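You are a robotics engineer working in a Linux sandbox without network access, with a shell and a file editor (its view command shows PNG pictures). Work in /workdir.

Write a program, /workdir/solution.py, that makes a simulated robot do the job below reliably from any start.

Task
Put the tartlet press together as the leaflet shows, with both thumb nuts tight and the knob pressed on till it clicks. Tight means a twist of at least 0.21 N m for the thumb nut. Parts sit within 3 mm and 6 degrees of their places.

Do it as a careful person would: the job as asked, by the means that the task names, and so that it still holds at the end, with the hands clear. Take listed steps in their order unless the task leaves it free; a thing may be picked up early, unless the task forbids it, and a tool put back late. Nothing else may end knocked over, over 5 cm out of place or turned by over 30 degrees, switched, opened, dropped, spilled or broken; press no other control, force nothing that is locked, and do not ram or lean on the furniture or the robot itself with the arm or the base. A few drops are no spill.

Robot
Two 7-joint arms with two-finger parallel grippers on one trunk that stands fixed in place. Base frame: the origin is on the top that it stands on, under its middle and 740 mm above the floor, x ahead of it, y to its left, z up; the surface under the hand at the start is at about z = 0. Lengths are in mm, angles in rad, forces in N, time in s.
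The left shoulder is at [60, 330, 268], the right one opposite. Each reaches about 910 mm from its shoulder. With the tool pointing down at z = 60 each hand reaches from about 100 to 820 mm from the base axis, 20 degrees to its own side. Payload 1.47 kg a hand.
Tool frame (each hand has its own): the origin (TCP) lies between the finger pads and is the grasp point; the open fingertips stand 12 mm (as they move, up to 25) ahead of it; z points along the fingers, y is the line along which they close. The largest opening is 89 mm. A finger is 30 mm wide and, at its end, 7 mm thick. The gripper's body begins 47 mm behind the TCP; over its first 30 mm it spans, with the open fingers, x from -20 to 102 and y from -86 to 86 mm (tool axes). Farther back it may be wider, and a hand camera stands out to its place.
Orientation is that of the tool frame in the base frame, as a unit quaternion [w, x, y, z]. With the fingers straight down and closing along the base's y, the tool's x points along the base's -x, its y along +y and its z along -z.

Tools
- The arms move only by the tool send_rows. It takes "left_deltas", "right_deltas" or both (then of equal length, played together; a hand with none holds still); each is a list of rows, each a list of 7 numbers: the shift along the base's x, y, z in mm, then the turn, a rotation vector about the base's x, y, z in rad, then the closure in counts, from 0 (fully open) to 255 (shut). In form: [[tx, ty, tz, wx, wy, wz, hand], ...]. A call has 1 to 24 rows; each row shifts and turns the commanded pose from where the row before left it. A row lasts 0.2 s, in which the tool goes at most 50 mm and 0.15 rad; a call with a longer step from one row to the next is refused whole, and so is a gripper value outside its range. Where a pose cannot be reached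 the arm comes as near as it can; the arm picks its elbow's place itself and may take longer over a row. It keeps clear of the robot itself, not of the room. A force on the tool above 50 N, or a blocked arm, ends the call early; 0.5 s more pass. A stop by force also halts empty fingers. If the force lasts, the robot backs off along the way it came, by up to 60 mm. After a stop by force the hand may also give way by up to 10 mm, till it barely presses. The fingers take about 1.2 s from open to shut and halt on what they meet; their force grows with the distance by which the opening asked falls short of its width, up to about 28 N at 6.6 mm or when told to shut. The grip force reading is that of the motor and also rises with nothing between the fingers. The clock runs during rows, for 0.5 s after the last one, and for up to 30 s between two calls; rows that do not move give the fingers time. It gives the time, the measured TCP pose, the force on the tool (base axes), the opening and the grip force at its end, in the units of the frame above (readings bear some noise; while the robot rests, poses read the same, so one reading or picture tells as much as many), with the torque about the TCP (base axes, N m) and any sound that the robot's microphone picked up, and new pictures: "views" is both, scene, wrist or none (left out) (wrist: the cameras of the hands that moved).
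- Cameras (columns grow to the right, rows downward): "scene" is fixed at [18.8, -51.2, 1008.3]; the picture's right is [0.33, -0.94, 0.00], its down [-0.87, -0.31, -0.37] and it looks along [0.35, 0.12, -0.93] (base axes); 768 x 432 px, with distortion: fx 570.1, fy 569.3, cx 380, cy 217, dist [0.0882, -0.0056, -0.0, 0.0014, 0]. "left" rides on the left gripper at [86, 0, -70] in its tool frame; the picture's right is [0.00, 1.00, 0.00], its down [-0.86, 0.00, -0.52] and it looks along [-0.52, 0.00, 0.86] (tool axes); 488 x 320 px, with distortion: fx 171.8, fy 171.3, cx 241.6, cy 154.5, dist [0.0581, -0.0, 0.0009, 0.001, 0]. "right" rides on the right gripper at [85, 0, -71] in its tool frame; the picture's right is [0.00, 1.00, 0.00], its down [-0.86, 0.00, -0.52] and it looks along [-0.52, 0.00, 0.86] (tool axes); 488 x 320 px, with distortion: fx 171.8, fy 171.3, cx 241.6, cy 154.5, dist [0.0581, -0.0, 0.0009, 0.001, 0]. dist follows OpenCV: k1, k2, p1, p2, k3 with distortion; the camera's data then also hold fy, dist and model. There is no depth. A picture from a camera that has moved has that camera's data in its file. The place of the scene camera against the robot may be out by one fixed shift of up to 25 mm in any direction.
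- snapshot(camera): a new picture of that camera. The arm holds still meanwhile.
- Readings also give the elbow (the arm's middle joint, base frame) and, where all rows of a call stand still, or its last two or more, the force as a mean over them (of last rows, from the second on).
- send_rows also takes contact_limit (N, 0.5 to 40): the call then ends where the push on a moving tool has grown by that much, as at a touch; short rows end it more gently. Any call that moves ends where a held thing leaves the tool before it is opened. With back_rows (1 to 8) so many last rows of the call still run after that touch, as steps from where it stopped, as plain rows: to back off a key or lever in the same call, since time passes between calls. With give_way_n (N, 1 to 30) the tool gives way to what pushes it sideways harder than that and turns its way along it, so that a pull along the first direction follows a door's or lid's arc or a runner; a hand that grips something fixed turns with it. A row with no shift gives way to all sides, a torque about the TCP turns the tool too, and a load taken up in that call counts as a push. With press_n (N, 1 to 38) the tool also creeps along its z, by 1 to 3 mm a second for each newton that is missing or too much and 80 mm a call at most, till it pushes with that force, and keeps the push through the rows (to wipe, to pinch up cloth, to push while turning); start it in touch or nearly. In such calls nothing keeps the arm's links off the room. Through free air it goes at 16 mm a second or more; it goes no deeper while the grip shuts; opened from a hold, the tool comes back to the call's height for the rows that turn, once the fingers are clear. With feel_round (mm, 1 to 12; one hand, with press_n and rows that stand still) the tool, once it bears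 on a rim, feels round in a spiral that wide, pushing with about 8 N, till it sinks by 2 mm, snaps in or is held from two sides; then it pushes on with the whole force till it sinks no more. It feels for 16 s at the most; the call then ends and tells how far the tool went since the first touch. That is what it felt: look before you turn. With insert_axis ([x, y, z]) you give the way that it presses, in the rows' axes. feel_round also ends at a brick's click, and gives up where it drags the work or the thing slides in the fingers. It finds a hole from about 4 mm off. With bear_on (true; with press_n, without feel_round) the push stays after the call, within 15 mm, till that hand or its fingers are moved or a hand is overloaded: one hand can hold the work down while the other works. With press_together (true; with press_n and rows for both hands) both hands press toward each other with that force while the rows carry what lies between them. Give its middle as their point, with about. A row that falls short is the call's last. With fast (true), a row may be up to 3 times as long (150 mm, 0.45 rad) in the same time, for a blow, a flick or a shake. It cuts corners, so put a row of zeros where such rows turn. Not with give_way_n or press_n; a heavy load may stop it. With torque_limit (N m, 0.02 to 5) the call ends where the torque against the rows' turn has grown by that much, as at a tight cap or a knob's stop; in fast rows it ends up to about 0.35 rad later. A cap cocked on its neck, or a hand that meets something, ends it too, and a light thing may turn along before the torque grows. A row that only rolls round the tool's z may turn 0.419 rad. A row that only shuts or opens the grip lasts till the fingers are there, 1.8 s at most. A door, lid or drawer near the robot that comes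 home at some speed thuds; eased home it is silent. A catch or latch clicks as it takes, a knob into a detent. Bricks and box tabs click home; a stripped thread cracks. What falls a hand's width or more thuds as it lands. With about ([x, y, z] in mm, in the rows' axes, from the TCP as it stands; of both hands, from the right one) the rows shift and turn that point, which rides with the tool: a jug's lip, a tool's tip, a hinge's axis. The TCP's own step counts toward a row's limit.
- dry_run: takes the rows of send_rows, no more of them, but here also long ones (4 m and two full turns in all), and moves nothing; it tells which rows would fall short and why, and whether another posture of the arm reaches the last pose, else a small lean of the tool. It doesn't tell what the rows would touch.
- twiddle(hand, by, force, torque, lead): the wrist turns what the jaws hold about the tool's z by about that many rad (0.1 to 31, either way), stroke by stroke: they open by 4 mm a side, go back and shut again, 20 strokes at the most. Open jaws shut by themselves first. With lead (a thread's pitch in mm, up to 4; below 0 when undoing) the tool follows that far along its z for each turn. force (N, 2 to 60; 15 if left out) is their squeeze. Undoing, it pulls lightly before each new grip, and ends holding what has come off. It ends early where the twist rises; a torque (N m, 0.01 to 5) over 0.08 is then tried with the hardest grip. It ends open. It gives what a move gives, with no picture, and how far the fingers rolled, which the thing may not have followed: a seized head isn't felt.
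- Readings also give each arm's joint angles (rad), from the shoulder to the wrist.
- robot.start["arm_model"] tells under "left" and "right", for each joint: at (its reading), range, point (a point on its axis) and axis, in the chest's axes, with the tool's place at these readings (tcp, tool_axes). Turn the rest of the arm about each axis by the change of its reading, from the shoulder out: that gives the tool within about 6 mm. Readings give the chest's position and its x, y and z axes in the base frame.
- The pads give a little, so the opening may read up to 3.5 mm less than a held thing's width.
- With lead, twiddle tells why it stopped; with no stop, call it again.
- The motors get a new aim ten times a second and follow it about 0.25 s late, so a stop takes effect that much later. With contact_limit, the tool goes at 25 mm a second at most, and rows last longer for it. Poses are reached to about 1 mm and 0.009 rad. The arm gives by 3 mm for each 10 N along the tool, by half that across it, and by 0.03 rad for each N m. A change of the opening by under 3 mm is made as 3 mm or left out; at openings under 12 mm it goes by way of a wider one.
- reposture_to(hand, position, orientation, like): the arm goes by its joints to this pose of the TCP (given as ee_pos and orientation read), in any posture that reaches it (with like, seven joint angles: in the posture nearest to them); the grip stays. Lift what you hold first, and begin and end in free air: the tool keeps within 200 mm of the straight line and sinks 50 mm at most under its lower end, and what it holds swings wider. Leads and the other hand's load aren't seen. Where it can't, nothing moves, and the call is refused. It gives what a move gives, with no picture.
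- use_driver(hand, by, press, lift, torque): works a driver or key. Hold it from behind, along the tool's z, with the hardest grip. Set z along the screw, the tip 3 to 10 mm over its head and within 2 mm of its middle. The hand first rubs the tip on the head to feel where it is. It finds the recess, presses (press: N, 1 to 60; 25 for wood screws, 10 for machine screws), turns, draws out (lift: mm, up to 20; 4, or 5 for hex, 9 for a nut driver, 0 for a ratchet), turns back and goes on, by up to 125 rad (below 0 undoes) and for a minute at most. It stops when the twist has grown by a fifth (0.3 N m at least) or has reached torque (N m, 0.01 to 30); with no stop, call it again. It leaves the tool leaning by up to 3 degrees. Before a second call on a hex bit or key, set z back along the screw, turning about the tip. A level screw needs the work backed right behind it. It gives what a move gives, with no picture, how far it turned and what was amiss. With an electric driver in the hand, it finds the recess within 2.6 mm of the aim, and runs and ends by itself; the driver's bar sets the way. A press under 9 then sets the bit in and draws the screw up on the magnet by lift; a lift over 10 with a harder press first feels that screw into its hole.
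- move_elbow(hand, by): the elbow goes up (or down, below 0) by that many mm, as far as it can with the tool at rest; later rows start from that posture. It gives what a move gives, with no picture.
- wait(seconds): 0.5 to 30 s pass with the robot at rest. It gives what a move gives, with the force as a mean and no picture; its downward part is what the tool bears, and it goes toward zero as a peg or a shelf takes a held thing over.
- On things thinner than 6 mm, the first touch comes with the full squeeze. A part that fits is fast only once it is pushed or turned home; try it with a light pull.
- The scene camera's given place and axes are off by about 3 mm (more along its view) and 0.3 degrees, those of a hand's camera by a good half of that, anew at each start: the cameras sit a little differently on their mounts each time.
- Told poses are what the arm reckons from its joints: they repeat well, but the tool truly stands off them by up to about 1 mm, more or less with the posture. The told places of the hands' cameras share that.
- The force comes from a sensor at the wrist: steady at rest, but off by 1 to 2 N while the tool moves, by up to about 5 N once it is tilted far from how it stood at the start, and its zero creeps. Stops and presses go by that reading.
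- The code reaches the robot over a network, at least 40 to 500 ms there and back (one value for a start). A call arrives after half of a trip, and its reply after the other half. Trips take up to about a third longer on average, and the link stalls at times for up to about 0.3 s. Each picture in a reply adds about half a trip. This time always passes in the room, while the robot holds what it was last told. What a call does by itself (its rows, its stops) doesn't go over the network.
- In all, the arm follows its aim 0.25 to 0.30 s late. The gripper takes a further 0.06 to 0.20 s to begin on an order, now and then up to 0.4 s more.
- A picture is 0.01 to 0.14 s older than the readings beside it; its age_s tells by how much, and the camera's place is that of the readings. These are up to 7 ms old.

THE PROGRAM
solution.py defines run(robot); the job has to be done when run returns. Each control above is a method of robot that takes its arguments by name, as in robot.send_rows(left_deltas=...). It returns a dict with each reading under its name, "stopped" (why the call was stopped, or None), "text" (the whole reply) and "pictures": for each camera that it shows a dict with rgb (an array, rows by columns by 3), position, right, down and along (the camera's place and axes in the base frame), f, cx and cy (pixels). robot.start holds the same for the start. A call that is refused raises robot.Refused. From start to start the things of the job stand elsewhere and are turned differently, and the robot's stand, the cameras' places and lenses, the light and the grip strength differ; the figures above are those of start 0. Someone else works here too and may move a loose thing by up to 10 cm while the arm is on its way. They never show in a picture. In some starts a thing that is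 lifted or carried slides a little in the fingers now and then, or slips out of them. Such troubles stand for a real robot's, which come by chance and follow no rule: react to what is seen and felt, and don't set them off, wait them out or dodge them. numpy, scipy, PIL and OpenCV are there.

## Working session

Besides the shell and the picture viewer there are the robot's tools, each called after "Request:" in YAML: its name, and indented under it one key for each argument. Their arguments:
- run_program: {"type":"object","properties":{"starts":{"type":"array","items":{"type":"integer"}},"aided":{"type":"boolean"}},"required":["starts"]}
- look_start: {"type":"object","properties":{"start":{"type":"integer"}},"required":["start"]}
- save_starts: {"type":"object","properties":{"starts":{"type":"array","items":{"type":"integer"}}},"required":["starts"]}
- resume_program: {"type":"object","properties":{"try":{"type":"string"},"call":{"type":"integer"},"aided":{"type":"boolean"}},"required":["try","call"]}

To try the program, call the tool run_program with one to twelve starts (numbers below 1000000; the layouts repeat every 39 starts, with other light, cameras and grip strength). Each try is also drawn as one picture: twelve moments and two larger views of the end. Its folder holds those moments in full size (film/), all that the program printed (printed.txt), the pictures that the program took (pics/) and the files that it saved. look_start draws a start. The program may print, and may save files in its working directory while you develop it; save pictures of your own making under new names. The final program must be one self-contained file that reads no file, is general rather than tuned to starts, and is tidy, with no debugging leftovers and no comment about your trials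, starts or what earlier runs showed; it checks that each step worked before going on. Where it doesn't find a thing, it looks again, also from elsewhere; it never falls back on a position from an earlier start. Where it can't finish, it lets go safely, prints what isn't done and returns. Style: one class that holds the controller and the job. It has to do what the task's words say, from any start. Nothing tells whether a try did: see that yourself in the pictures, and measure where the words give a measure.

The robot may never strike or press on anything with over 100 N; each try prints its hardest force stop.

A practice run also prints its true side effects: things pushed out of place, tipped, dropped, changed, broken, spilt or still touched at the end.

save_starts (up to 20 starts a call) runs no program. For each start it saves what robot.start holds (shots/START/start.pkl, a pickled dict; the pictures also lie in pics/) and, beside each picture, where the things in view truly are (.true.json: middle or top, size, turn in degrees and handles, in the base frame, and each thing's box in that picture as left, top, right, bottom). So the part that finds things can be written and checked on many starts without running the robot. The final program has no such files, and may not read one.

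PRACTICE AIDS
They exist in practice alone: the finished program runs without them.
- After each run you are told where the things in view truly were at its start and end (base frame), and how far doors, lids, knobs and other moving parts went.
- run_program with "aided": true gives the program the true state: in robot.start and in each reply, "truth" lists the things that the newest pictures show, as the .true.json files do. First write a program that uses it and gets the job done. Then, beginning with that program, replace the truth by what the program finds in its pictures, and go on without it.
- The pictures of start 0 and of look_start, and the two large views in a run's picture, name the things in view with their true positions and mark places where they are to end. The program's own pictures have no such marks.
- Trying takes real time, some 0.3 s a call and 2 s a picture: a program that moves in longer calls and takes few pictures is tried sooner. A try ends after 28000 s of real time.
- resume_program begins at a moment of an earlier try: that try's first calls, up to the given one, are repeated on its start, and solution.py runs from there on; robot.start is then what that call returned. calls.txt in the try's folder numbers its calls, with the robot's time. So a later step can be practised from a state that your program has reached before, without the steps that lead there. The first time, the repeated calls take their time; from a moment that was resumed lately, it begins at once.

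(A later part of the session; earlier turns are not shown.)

```bash
cd /workdir && ls && ls dev runs tmp && cat dev/head.py dev/kin.py
```

```text
dev
pics
runs
shots
solution.py
start0
tmp
dev:
camlib.py
head.py
kin.py
kin0.py
ov.py
xbase.py

runs:
003_start0
004_start0
005_start22
006_start22

tmp:
a.png
allt.pkl
b.png
k.py
leaf0.png
map.png
map.py
sheet0.png
sheet10.png
sheet20.png
sheet30.png
stat.py
import cv2
import numpy as np
from numpy.linalg import norm
from scipy import ndimage
from scipy.optimize import least_squares
from scipy.spatial.transform import Rotation
SIDE = {'left': -1.0, 'right': 1.0}
SHOULDER = {'left': np.array([60.0, 330.0, 268.0]), 'right': np.array([60.0, -330.0, 268.0])}
LINK_STEP = np.array([(0, 0, 0), (0, 0, 0), (0, 0, 0), (52.5, 0, 293), (-77.5, 0, 342.5), (0, 0, 0), (-76, 0, 97)])
TOOL_LENGTH = 149.8
JOINT_LOW = np.array([-3.054, -2.024, -3.054, -0.052, -3.054, -1.658, -3.054])
JOINT_HIGH = np.array([3.054, 2.059, 3.054, 3.159, 3.054, 3.106, 3.054])
HALF_TURN = np.diag([-1.0, -1.0, 1.0])


def rot_z(a):
    c, s, o = np.cos(a), np.sin(a), np.zeros_like(a, float)
    return np.stack([c, -s, o, s, c, o, o, o, o + 1], -1).reshape(np.shape(a) + (3, 3))


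def rot_y(a):
    c, s, o = np.cos(a), np.sin(a), np.zeros_like(a, float)
    return np.stack([c, o, s, o, o + 1, o, -s, o, c], -1).reshape(np.shape(a) + (3, 3))


def transposed(R):
    return np.swapaxes(R, -1, -2)


def apply(R, v):
    return (R @ np.asarray(v, float)[..., None])[..., 0]


def wrap(a, period=2 * np.pi):
    return (a + period / 2) % period - period / 2


def pointing_down(yaw, lean=0.0):
    """Tool axes with the fingers down and the camera on the side `yaw`; `lean` tips the fingers toward it."""
    return rot_z(yaw) @ np.diag([1.0, -1.0, -1.0]) @ rot_y(lean)


def link_frames(hand, q):
    """Origins and axes of the seven links and of the tool, for joint angles of shape (..., 7)."""
    q = np.asarray(q, float)
    origin = np.broadcast_to(SHOULDER[hand], q.shape[:-1] + (3,))
    axes, frames = np.eye(3), []
    for i in range(7):
        origin = origin + apply(axes, LINK_STEP[i])
        axes = axes @ (rot_y(q[..., i]) if i % 2 else rot_z(SIDE[hand] * q[..., i]))
        frames.append((origin, axes))
    return frames + [(origin + TOOL_LENGTH * axes[..., 2], axes @ HALF_TURN)]


def postures(hand, p, R, last):
    """All joint angles that put the tool at (p, R) with the last joint at `last`, and the index of their pose."""
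    side = SIDE[hand]
    R6 = R @ HALF_TURN @ rot_z(-side * last)
    d = p - apply(R6, LINK_STEP[6] + [0, 0, TOOL_LENGTH]) - SHOULDER[hand]
    upper, fore = LINK_STEP[3], LINK_STEP[4]
    with np.errstate(invalid='ignore'):
        bend = np.arccos(((d * d).sum(-1) - upper @ upper - fore @ fore) / (2 * norm(upper) * norm(fore)))
        q4 = bend + np.arctan2(upper[0], upper[2]) - np.arctan2(fore[0], fore[2])
        d4, d6 = apply(rot_y(-q4), upper) + fore, apply(transposed(R6), d)
        spread = np.arccos(d4[:, 2] / np.hypot(d6[:, 0], d6[:, 2]))
    found = []
    for sign in (1, -1):
        q6 = wrap(sign * spread - np.arctan2(d6[:, 0], d6[:, 2]))
        d5 = apply(rot_y(q6), d6)
        q5 = np.arctan2(d4[:, 1], d4[:, 0]) - np.arctan2(d5[:, 1], d5[:, 0])
        R3 = R6 @ rot_y(-q6) @ rot_z(-q5) @ rot_y(-q4)
        q1, q3 = np.arctan2(R3[:, 1, 2], R3[:, 0, 2]), np.arctan2(R3[:, 2, 1], -R3[:, 2, 0])
        q2 = np.arccos(np.clip(R3[:, 2, 2], -1, 1))
        for flip in (0, 1):
            found.append(np.stack([wrap(side * q1 + flip * np.pi), q2 * (1 - 2 * flip), wrap(side * q3 + flip * np.pi),
                                   q4, wrap(side * q5), q6, last], -1))
    q, index = np.concatenate(found), np.tile(np.arange(len(last)), 4)
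    inside = joint_room(q) > 0
    return q[inside], index[inside]


def joint_room(q):
    return np.minimum(q - JOINT_LOW, JOINT_HIGH - q).min(-1)


def follow(hand, q, p, R, steps=6):
    """The joint angles on a straight tool path to (p, R), moved as little as can be, as the arm does it."""
    p0, R0 = link_frames(hand, q)[7]
    turn = Rotation.from_matrix(R @ transposed(R0)).as_rotvec()
    path = []
    for k in np.linspace(0, 1, steps + 1)[1:]:
        aim_p, aim_R = p0 + k * (p - p0), Rotation.from_rotvec(k * turn).as_matrix() @ R0
        for _ in range(2):
            frames = link_frames(hand, q)
            tool_p, tool_R = frames[7]
            axis = np.stack([f[1][..., 1] if i % 2 else SIDE[hand] * f[1][..., 2] for i, f in enumerate(frames[:7])], -2)
            arm = tool_p[..., None, :] - np.stack([f[0] for f in frames[:7]], -2)
            J = np.concatenate([np.cross(axis, arm) / 300, axis], -1)
            miss = np.concatenate([(aim_p - tool_p) / 300, Rotation.from_matrix(aim_R @ transposed(tool_R)).as_rotvec()], -1)
            q = q + apply(J, np.linalg.solve(transposed(J) @ J + 1e-4 * np.eye(6), miss[..., None])[..., 0])
        path.append(q)
    return np.stack(path, -2)
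```

```bash
cd /workdir && cat dev/xbase.py dev/camlib.py && cat solution.py | tail -150
```

```text
import numpy as np, pickle, os, time
from scipy.spatial.transform import Rotation as Rot
def Rq(q): return Rot.from_quat([q[1],q[2],q[3],q[0]])
def down(yaw,tilt=0):
    return Rot.from_euler('z',yaw)*Rot.from_euler('y',np.pi)*Rot.from_euler('y',tilt)
class X:
    def __init__(s,robot):
        s.r=robot; s.st=robot.start; s.log=[]; s.g={'left':0,'right':0}; s.js=[]
        s.p={h:np.array(s.st[h+'_ee_pos']) for h in('left','right')}
        s.R={h:Rq(s.st[h+'_orientation']) for h in('left','right')}
    def sync(s,h):
        s.p[h]=np.array(s.st[h+'_ee_pos']);s.R[h]=Rq(s.st[h+'_orientation'])
    def rep(s,h,tag=''):
        st=s.st
        print(tag,h,st[h+'_ee_pos'],'F',st[h+'_contact_force'],'T',st[h+'_torque'],'w',st[h+'_gripper_width'],st[h+'_grasp_force'],st['stopped'],st['clock'],{k:v for k,v in st.items() if not(k.startswith(('left_','right_','chest','left joints','right joints')) or k in('truth','text','pictures','clock','stopped'))})
    def move(s,h,p=None,R=None,g=None,step=45,rs=.14,**k):
        if g is not None: s.g[h]=g
        p=s.p[h] if p is None else np.array([a if a is not None else b for a,b in zip(p,s.p[h])],float)
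        R=s.R[h] if R is None else R
        d=p-s.p[h];w=(R*s.R[h].inv()).as_rotvec()
        n=int(max(1,np.ceil(np.linalg.norm(d)/step),np.ceil(np.linalg.norm(w)/rs)))
        row=[*(d/n),*(w/n),s.g[h]]
        s.p[h]=p;s.R[h]=R
        while n>0:
            m=min(n,24);n-=m
            s.st=s.r.send_rows(**{h+'_deltas':[list(map(float,row))]*m},**k)
            if s.st['stopped']: s.sync(h);break
        s.rep(h,str(np.round(p,1)))
    def still(s,h,n,**k):
        s.st=s.r.send_rows(**{h+'_deltas':[[0,0,0,0,0,0,s.g[h]]]*n},**k); s.rep(h,'still')
    def snap(s,h,name):
        r=s.r.snapshot(camera=h); s.log.append((name,r,s.st)); pickle.dump(s.log,open('log.pkl','wb')); return r
import numpy as np, cv2
def proj(c,P):
    P=np.asarray(P,float); d=P-c['position']
    x=d@c['right'];y=d@c['down'];z=d@c['along']
    z=np.where(z<1e-3,1e-3,z)
    x=x/z;y=y/z;k1,k2,p1,p2,k3=c['dist'];r2=x*x+y*y
    f=1+r2*(k1+r2*(k2+r2*k3))
    xd=x*f+2*p1*x*y+p2*(r2+2*x*x);yd=y*f+p1*(r2+2*y*y)+2*p2*x*y
    return np.stack([c['f']*xd+c['cx'],c['fy']*yd+c['cy']],-1)
def rect(c,o,u,v,w,h,k=5,grid=10):
    """picture of plane o + a u + b v, a in +-w, b in +-h (b up)"""
    a=np.arange(-w*k,w*k)/k;b=-np.arange(-h*k,h*k)/k
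    A,B=np.meshgrid(a,b)
    P=np.asarray(o,float)+A[...,None]*np.asarray(u,float)+B[...,None]*np.asarray(v,float)
    q=proj(c,P).astype(np.float32)
    im=cv2.remap(np.ascontiguousarray(c['rgb'][:,:,::-1]),q[...,0],q[...,1],cv2.INTER_CUBIC)
    if grid:
        ov=im.copy()
        for g in range(-(w//grid)*grid,w+1,grid): cv2.line(ov,(int((g+w)*k),0),(int((g+w)*k),im.shape[0]),(0,255,255) if g==0 else (255,255,255),1)
        for g in range(-(h//grid)*grid,h+1,grid): cv2.line(ov,(0,int((g+h)*k)),(im.shape[1],int((g+h)*k)),(0,255,255) if g==0 else (255,255,255),1)
        im=cv2.addWeighted(im,.7,ov,.3,0)
    return im
def postures(hand, p, R, last):
    """All joint angles that put the tool at (p, R) with the last joint at `last`, and the index of their pose."""
    side = SIDE[hand]
    R6 = R @ HALF_TURN @ rot_z(-side * last)
    d = p - apply(R6, LINK_STEP[6] + [0, 0, TOOL_LENGTH]) - SHOULDER[hand]
    upper, fore = LINK_STEP[3], LINK_STEP[4]
    with np.errstate(invalid='ignore'):
        bend = np.arccos(((d * d).sum(-1) - upper @ upper - fore @ fore) / (2 * norm(upper) * norm(fore)))
        q4 = bend + np.arctan2(upper[0], upper[2]) - np.arctan2(fore[0], fore[2])
        d4, d6 = apply(rot_y(-q4), upper) + fore, apply(transposed(R6), d)
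        spread = np.arccos(d4[:, 2] / np.hypot(d6[:, 0], d6[:, 2]))
    found = []
    for sign in (1, -1):
        q6 = wrap(sign * spread - np.arctan2(d6[:, 0], d6[:, 2]))
        d5 = apply(rot_y(q6), d6)
        q5 = np.arctan2(d4[:, 1], d4[:, 0]) - np.arctan2(d5[:, 1], d5[:, 0])
        R3 = R6 @ rot_y(-q6) @ rot_z(-q5) @ rot_y(-q4)
        q1, q3 = np.arctan2(R3[:, 1, 2], R3[:, 0, 2]), np.arctan2(R3[:, 2, 1], -R3[:, 2, 0])
        q2 = np.arccos(np.clip(R3[:, 2, 2], -1, 1))
        for flip in (0, 1):
            found.append(np.stack([wrap(side * q1 + flip * np.pi), q2 * (1 - 2 * flip), wrap(side * q3 + flip * np.pi),
                                   q4, wrap(side * q5), q6, last], -1))
    q, index = np.concatenate(found), np.tile(np.arange(len(last)), 4)
    inside = joint_room(q) > 0
    return q[inside], index[inside]


def joint_room(q):
    return np.minimum(q - JOINT_LOW, JOINT_HIGH - q).min(-1)


def follow(hand, q, p, R, steps=6):
    """The joint angles on a straight tool path to (p, R), moved as little as can be, as the arm does it."""
    p0, R0 = link_frames(hand, q)[7]
    turn = Rotation.from_matrix(R @ transposed(R0)).as_rotvec()
    path = []
    for k in np.linspace(0, 1, steps + 1)[1:]:
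        aim_p, aim_R = p0 + k * (p - p0), Rotation.from_rotvec(k * turn).as_matrix() @ R0
        for _ in range(2):
            frames = link_frames(hand, q)
            tool_p, tool_R = frames[7]
            axis = np.stack([f[1][..., 1] if i % 2 else SIDE[hand] * f[1][..., 2] for i, f in enumerate(frames[:7])], -2)
            arm = tool_p[..., None, :] - np.stack([f[0] for f in frames[:7]], -2)
            J = np.concatenate([np.cross(axis, arm) / 300, axis], -1)
            miss = np.concatenate([(aim_p - tool_p) / 300, Rotation.from_matrix(aim_R @ transposed(tool_R)).as_rotvec()], -1)
            q = q + apply(J, np.linalg.solve(transposed(J) @ J + 1e-4 * np.eye(6), miss[..., None])[..., 0])
        path.append(q)
    return np.stack(path, -2)
import numpy as np, pickle, os, time
from scipy.spatial.transform import Rotation as Rot
def Rq(q): return Rot.from_quat([q[1],q[2],q[3],q[0]])
def down(yaw,tilt=0):
    return Rot.from_euler('z',yaw)*Rot.from_euler('y',np.pi)*Rot.from_euler('y',tilt)
class X:
    def __init__(s,robot):
        s.r=robot; s.st=robot.start; s.log=[]; s.g={'left':0,'right':0}; s.js=[]
        s.p={h:np.array(s.st[h+'_ee_pos']) for h in('left','right')}
        s.R={h:Rq(s.st[h+'_orientation']) for h in('left','right')}
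    def sync(s,h):
        s.p[h]=np.array(s.st[h+'_ee_pos']);s.R[h]=Rq(s.st[h+'_orientation'])
    def rep(s,h,tag=''):
        st=s.st
        print(tag,h,st[h+'_ee_pos'],'F',st[h+'_contact_force'],'T',st[h+'_torque'],'w',st[h+'_gripper_width'],st[h+'_grasp_force'],st['stopped'],st['clock'],{k:v for k,v in st.items() if not(k.startswith(('left_','right_','chest','left joints','right joints')) or k in('truth','text','pictures','clock','stopped'))})
    def move(s,h,p=None,R=None,g=None,step=45,rs=.14,**k):
        if g is not None: s.g[h]=g
        p=s.p[h] if p is None else np.array([a if a is not None else b for a,b in zip(p,s.p[h])],float)
        R=s.R[h] if R is None else R
        d=p-s.p[h];w=(R*s.R[h].inv()).as_rotvec()
        n=int(max(1,np.ceil(np.linalg.norm(d)/step),np.ceil(np.linalg.norm(w)/rs)))
        row=[*(d/n),*(w/n),s.g[h]]
        s.p[h]=p;s.R[h]=R
        while n>0:
            m=min(n,24);n-=m
            s.st=s.r.send_rows(**{h+'_deltas':[list(map(float,row))]*m},**k)
            if s.st['stopped']: s.sync(h);break
        s.rep(h,str(np.round(p,1)))
    def still(s,h,n,**k):
        s.st=s.r.send_rows(**{h+'_deltas':[[0,0,0,0,0,0,s.g[h]]]*n},**k); s.rep(h,'still')
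    def snap(s,h,name):
        r=s.r.snapshot(camera=h); s.log.append((name,r,s.st)); pickle.dump(s.log,open('log.pkl','wb')); return r
def run(robot):
    x=X(robot);L='left';t0=time.time()
    rep=x.rep; x.rep=lambda *a:None
    T={}
    for t in robot.start['truth']: T.setdefault(t['name'],[]).append(t)
    B=np.array(T['tartlet press base'][0]['centre'][:2])+[0,-.2];by=np.radians(T['tartlet press base'][0]['yaw']);u=np.array([np.cos(by),np.sin(by)])
    def goq(h,q):
        p,R=link_frames(h,q)[7];w=Rotation.from_matrix(R).as_quat()
        x.st=robot.reposture_to(hand=h,position=p.tolist(),orientation=[w[3],*w[:3]],like=[float(a) for a in q]);x.sync(h)
        x.p[h]=p;x.R[h]=Rotation.from_matrix(R)
    def go(p,yaw,h=L):
        last=np.linspace(-2.9,2.9,59);q,_=postures(h,np.tile(p,(59,1)),np.tile(pointing_down(yaw),(59,1,1)),last)
        goq(h,q[np.argmin(abs(q[:,2])+abs(q[:,4])+2*(q[:,5]<0))])
    def az(p): return np.arctan2(p[1]-330,p[0]-60)
    def near(y,ref,per=np.pi): return ref+wrap(y-ref,per)
    def truth(names):
        r=x.snap(L,'t_'+names[0])
        print('  TRUTH',[ (t['name'][-6:],t['centre'],t['yaw'],t['tilt'],t['foot_top_z']) for t in r['truth'] if t['name'] in names and norm(t['centre'][:2]-B)<100])
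    def short(tag):
        st=x.st;print(tag,'z',st['left_ee_pos'],'F',st['left_contact_force'],'T',st['left_torque'],'w',st['left_gripper_width'],(st['stopped'] or '')[:160].replace('the force on the tool changed by as much as was asked; the commanded pose now lies on the row\'s line, as far along as the tool got','TOUCH'),st['clock'],{k:v for k,v in st.items() if not(k.startswith(('left_','right_','chest','left joints','right joints','stopped')) or k in('truth','text','pictures','clock'))})
    q=np.array(x.st['right_joint angles']);q1=np.array([0,-.3,0,.6,0,.9,0])
    for k in (1,2,3): goq('right',q+(q1-q)*k/3)
    def cnt(w): return int(round(np.clip((88.8-w)/.35,0,255)))
    def pick(name,i,z,wo,yaw=None,g=255):
        print('==',name)
        p=np.array(T[name][i]['centre'][:2]);yaw=az(p) if yaw is None else yaw
        go([*p,230],yaw);x.move(L,[*p,z+45],g=cnt(wo));x.move(L,[*p,z]);x.move(L,g=g);short('grip');x.move(L,[*p,250])
    def probe(p,yaw,z0,z1,offs,lim=8):
        go([*p,250],yaw)
        for o in offs:
            d=rot_z(yaw)[:2,:2]@o
            x.move(L,[*(p+d),z0]);x.move(L,[*(p+d),z1],step=2,contact_limit=lim);short(f'off {o}');x.move(L,[None,None,z0])
    def finish(name,p,z0,z1,wo,lim=8):
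        x.move(L,[*p,z0]);x.move(L,[*p,z1],step=4,contact_limit=lim);short('end');x.move(L,g=cnt(wo));x.move(L,[None,None,250]);truth([name,'tartlet press base'])
    def feel(p,yaw,o,z0,z1,n=8):
        d=rot_z(yaw)[:2,:2]@o
        x.move(L,[*(p+d),z0]);x.move(L,[*(p+d),z1],step=2,contact_limit=3);short(f'feel {o}')
        x.still(L,2,press_n=n,feel_round=5);x.sync(L);short('felt')
    yb=near(by,az(B))+.6;ya=yb-.6
    O=[(1.5,0),(0,-2.5),(-3.5,0)]
    pick('press die',0,30,80);probe(B,yb,62,48,O);finish('press die',B,62,45,75)
    pick('fluted tartlet tin',0,36.5,75,g=cnt(50));probe(B,yb,85,65,[(2.5,0),(0,-4)],4);finish('fluted tartlet tin',B,85,60,70)
    pick('press punch',0,92,40);finish_p=B;go([*B,250],yb);finish('press punch',B,150,115,40)
    for i in (0,1):
        pick('spacer sleeve',i,92,45);p=B+u*62*(1-2*i);y=ya+1.2
        if i==0: probe(p,y,217,203,O,5)
        else: go([*p,250],y);feel(p,y,(3,2),217,205,5);truth(['spacer sleeve']);p=x.p[L][:2]
        finish('spacer sleeve',p,x.p[L][2],90,40,12)
    yr=np.radians(T['press bridge'][0]['yaw']);
    pick('press bridge',0,27,60,near(yr,az(T['press bridge'][0]['centre'])));probe(B,ya,182,150,O,5);truth(['press bridge','press punch']);finish('press bridge',B,182,120,55,12)
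    for i in (0,1):
        p=B+u*62*(1-2*i)+(0,1.5*i)
        pick('thumb nut',i,27,55)
        go([*p,250],az(p)+2.9);x.move(L,[*p,166]);x.move(L,[*p,140],step=2,contact_limit=4);short('on');truth(['thumb nut'])
        for k in range(11):
            x.st=robot.send_rows(left_deltas=[[0,0,-2*.4/6.283 if 0 else 0,0,0,-.4,255]]*14,torque_limit=0.3,press_n=3);short('turn');print('   q7',x.st['left_joint angles'][6],x.st.get("left joints allow a turn about the tool's z of"))
            stop=x.st['stopped'];x.sync(L)
            if k<3 or stop: truth(['thumb nut','tartlet press base'])
            if stop: break
            x.move(L,g=cnt(38))
            x.st=robot.send_rows(left_deltas=[[0,0,0,0,0,.4,cnt(38)]]*14);x.sync(L);x.move(L,g=255);short('back')
        x.move(L,g=cnt(50));x.move(L,[None,None,250])
    pick('guide bush',0,38.5,55);probe(B,yb+.9,194,178,O,5);truth(['guide bush','press punch']);finish('guide bush',B,194,135,50)
    pick('stop ring',0,27,50);probe(B,yb+.9,182,168,O,5);finish('stop ring',B,182,145,50)
    pick('palm knob',0,38,62,yaw=az([1,120])+2.6);probe(B,yb+.9,193,175,O,4);x.move(L,[*B,193]);x.move(L,[*B,165],step=2,contact_limit=4);short('knob')
    for n in (8,14,20,28,36):
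        x.still(L,4,press_n=n);x.sync(L);short(f'press {n}')
    print(x.st['text'][-300:])
    truth(['palm knob','press punch','stop ring','guide bush']);x.move(L,g=cnt(62));x.move(L,[None,None,260]);truth(['palm knob'])
    print(time.time()-t0)
```

View /workdir/tmp/map.png

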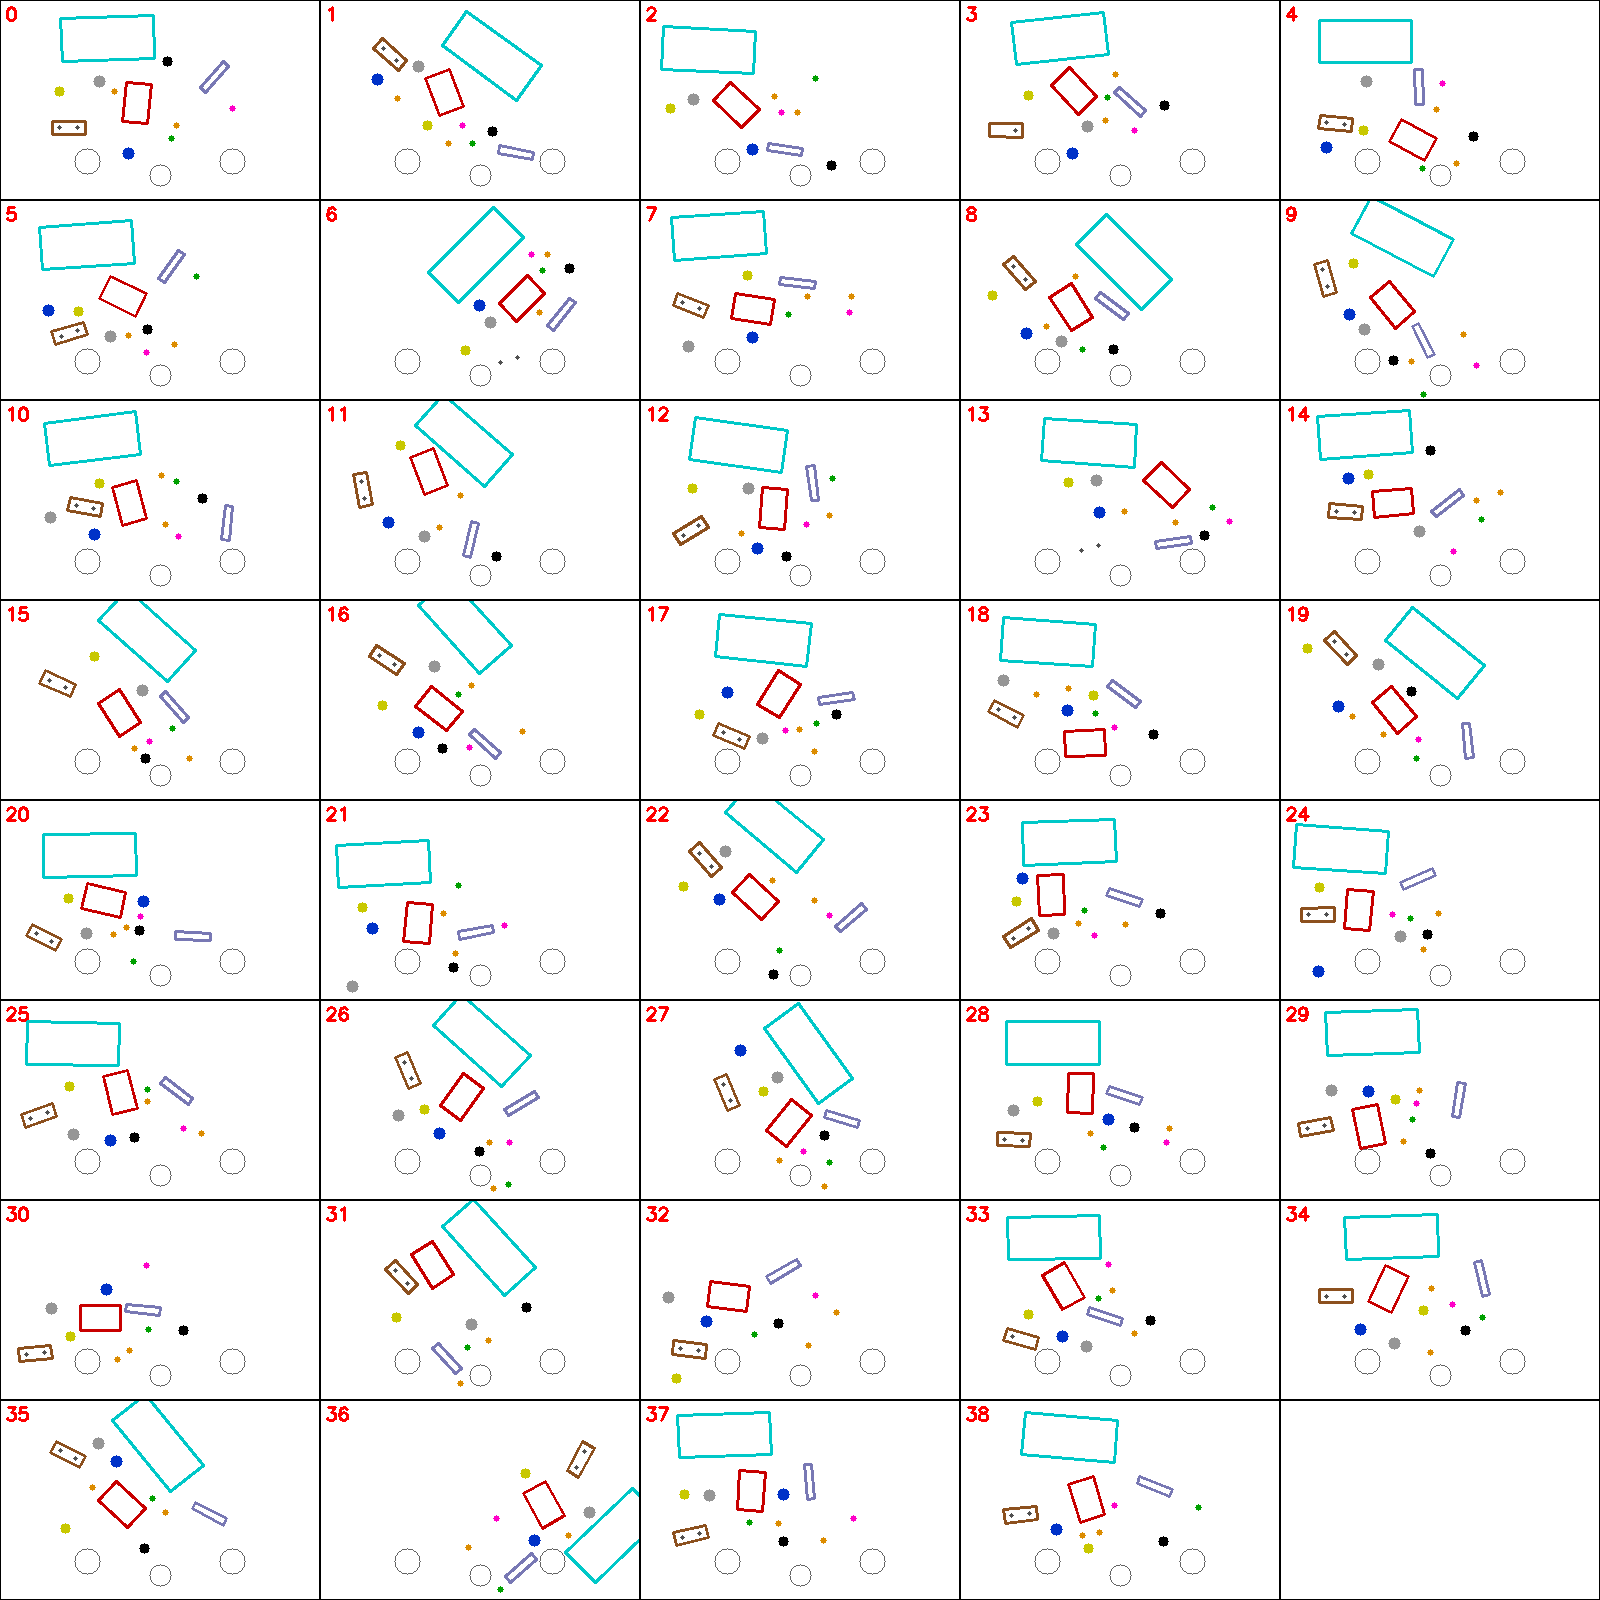

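View /workdir/tmp/leaf0.png

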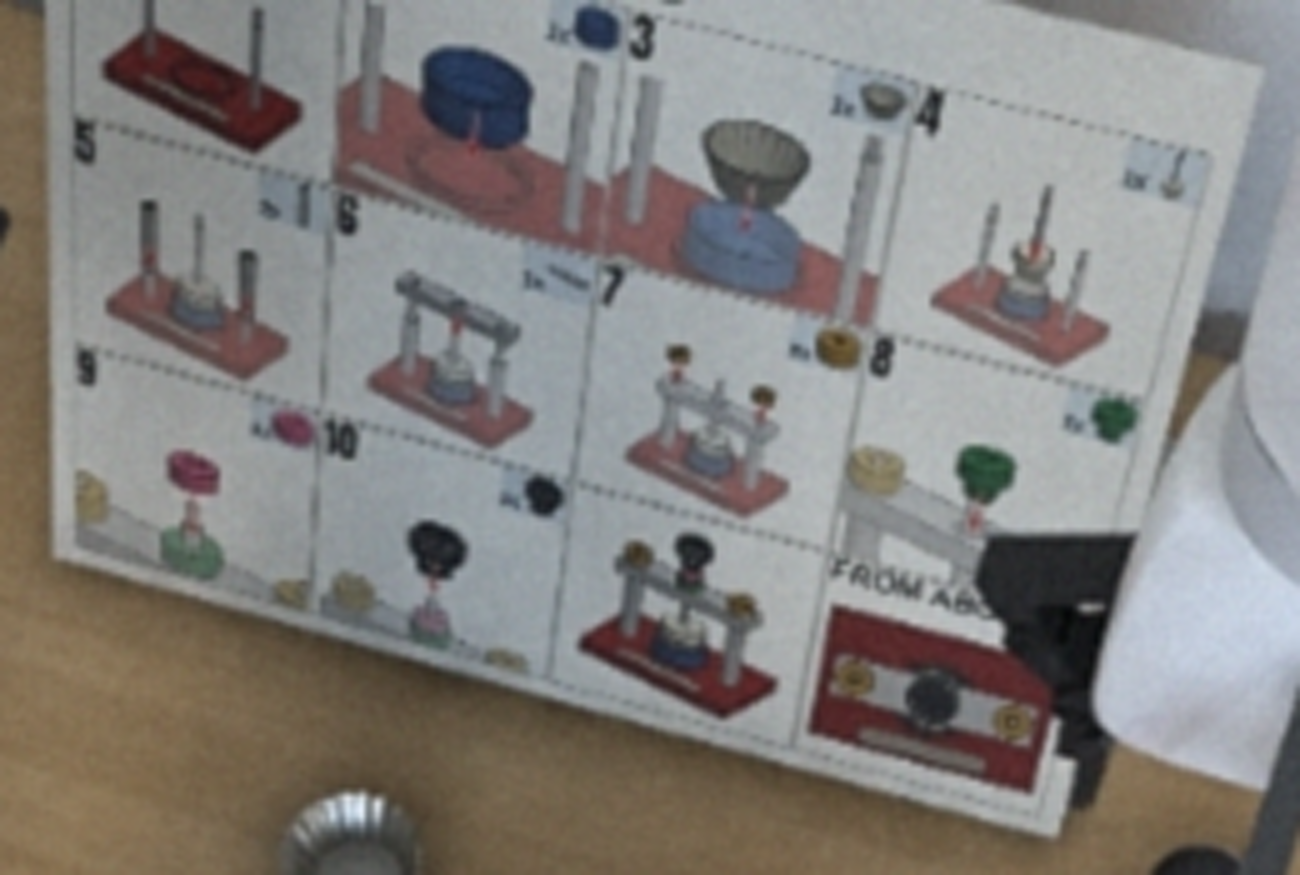

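View /workdir/runs/006_start22/film.png

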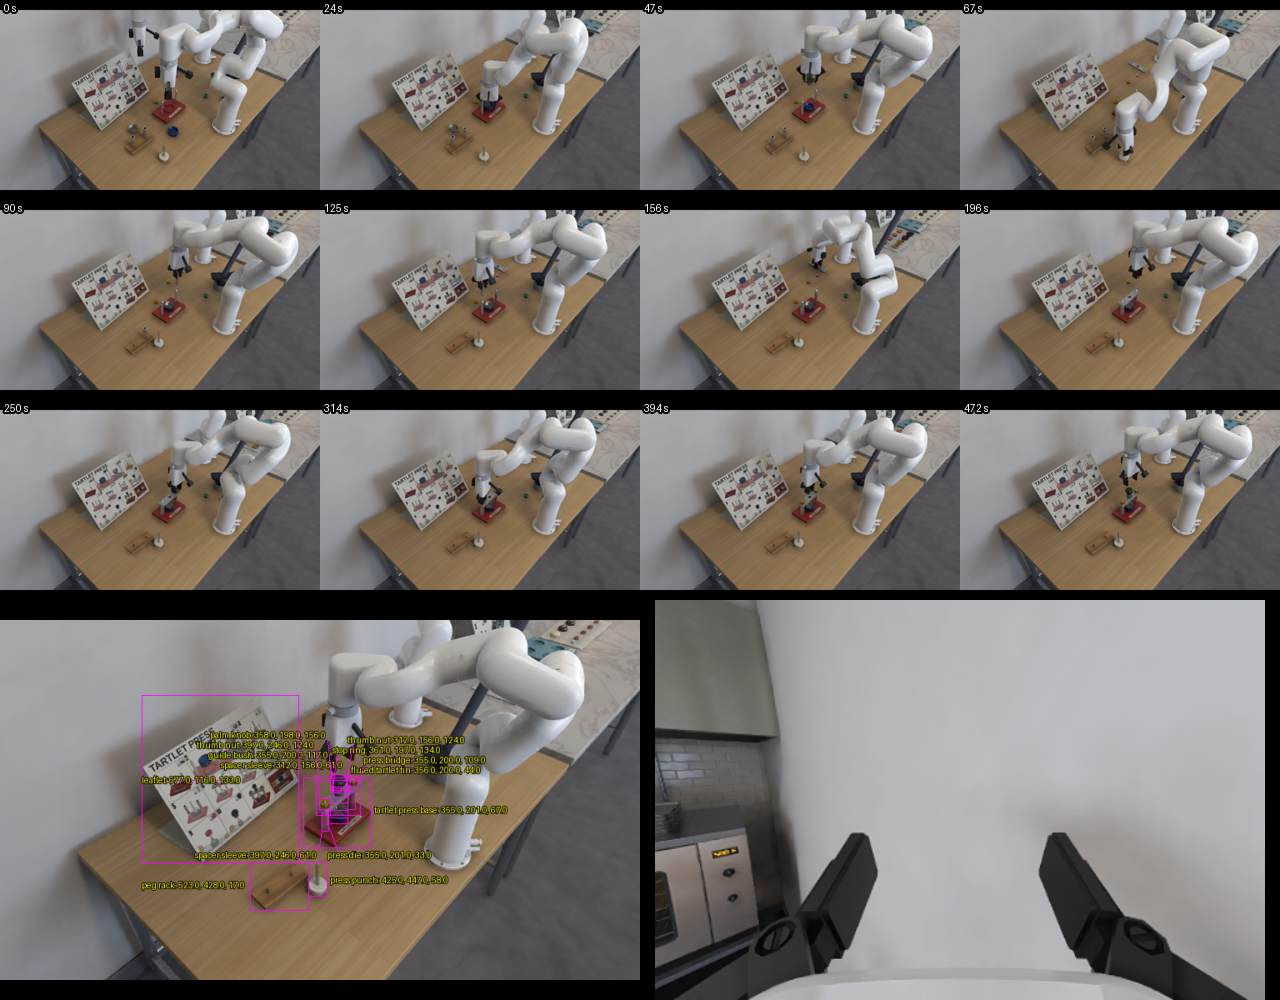

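```bash
cd /workdir && cat > tmp/sheet.py <<'E'
import pickle,numpy as np,cv2,sys
rows=[]
for s in map(int,sys.argv[1:]):
    P=pickle.load(open(f'shots/{s}/start.pkl','rb'))['pictures']
    ims=[cv2.resize(P['scene']['rgb'],(569,320)),P['left']['rgb'],P['right']['rgb']]
    r=np.ascontiguousarray(np.hstack(ims)[:,:,::-1]);cv2.putText(r,str(s),(5,20),0,.7,(0,0,255),2);rows.append(r)
cv2.imwrite('tmp/a.png',np.vstack(rows))
E
python tmp/sheet.py 6 27 30 36 9
python - <<'E'
import pickle,numpy as np,cv2
L=pickle.load(open('/workdir/runs/005_start22/log.pkl','rb'))
print([l[0] for l in L])
ims=[]
for l in L:
    if l[0].startswith(('pre','held','over')):
        im=np.ascontiguousarray(l[1]['pictures']['left']['rgb'][:,:,::-1]);cv2.putText(im,l[0],(5,20),0,.6,(0,0,255),2);ims.append(im)
ims=ims[:20]
while len(ims)%4: ims.append(ims[0]*0)
cv2.imwrite('/workdir/tmp/b.png',np.vstack([np.hstack(ims[i:i+4]) for i in range(0,len(ims),4)]))
E
```

```text
['press die_pre', 'press die_held', 'press die_over', 'press die_in', 'fluted tartlet tin_pre', 'fluted tartlet tin_held', 'fluted tartlet tin_over', 'fluted tartlet tin_in', 'press punch_pre', 'press punch_held', 'press punch_over', 'press punch_in', 'spacer sleeve_pre', 'spacer sleeve_held', 'spacer sleeve_over', 'spacer sleeve_in', 'spacer sleeve_pre', 'spacer sleeve_held', 'spacer sleeve_over', 'spacer sleeve_in', 'press bridge_pre', 'press bridge_held', 'press bridge_over', 'press bridge_in', 'thumb nut_pre', 'thumb nut_held', 'nut_over', 'nut_on', 'thumb nut_pre', 'thumb nut_held', 'nut_over', 'nut_on', 'end']
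```

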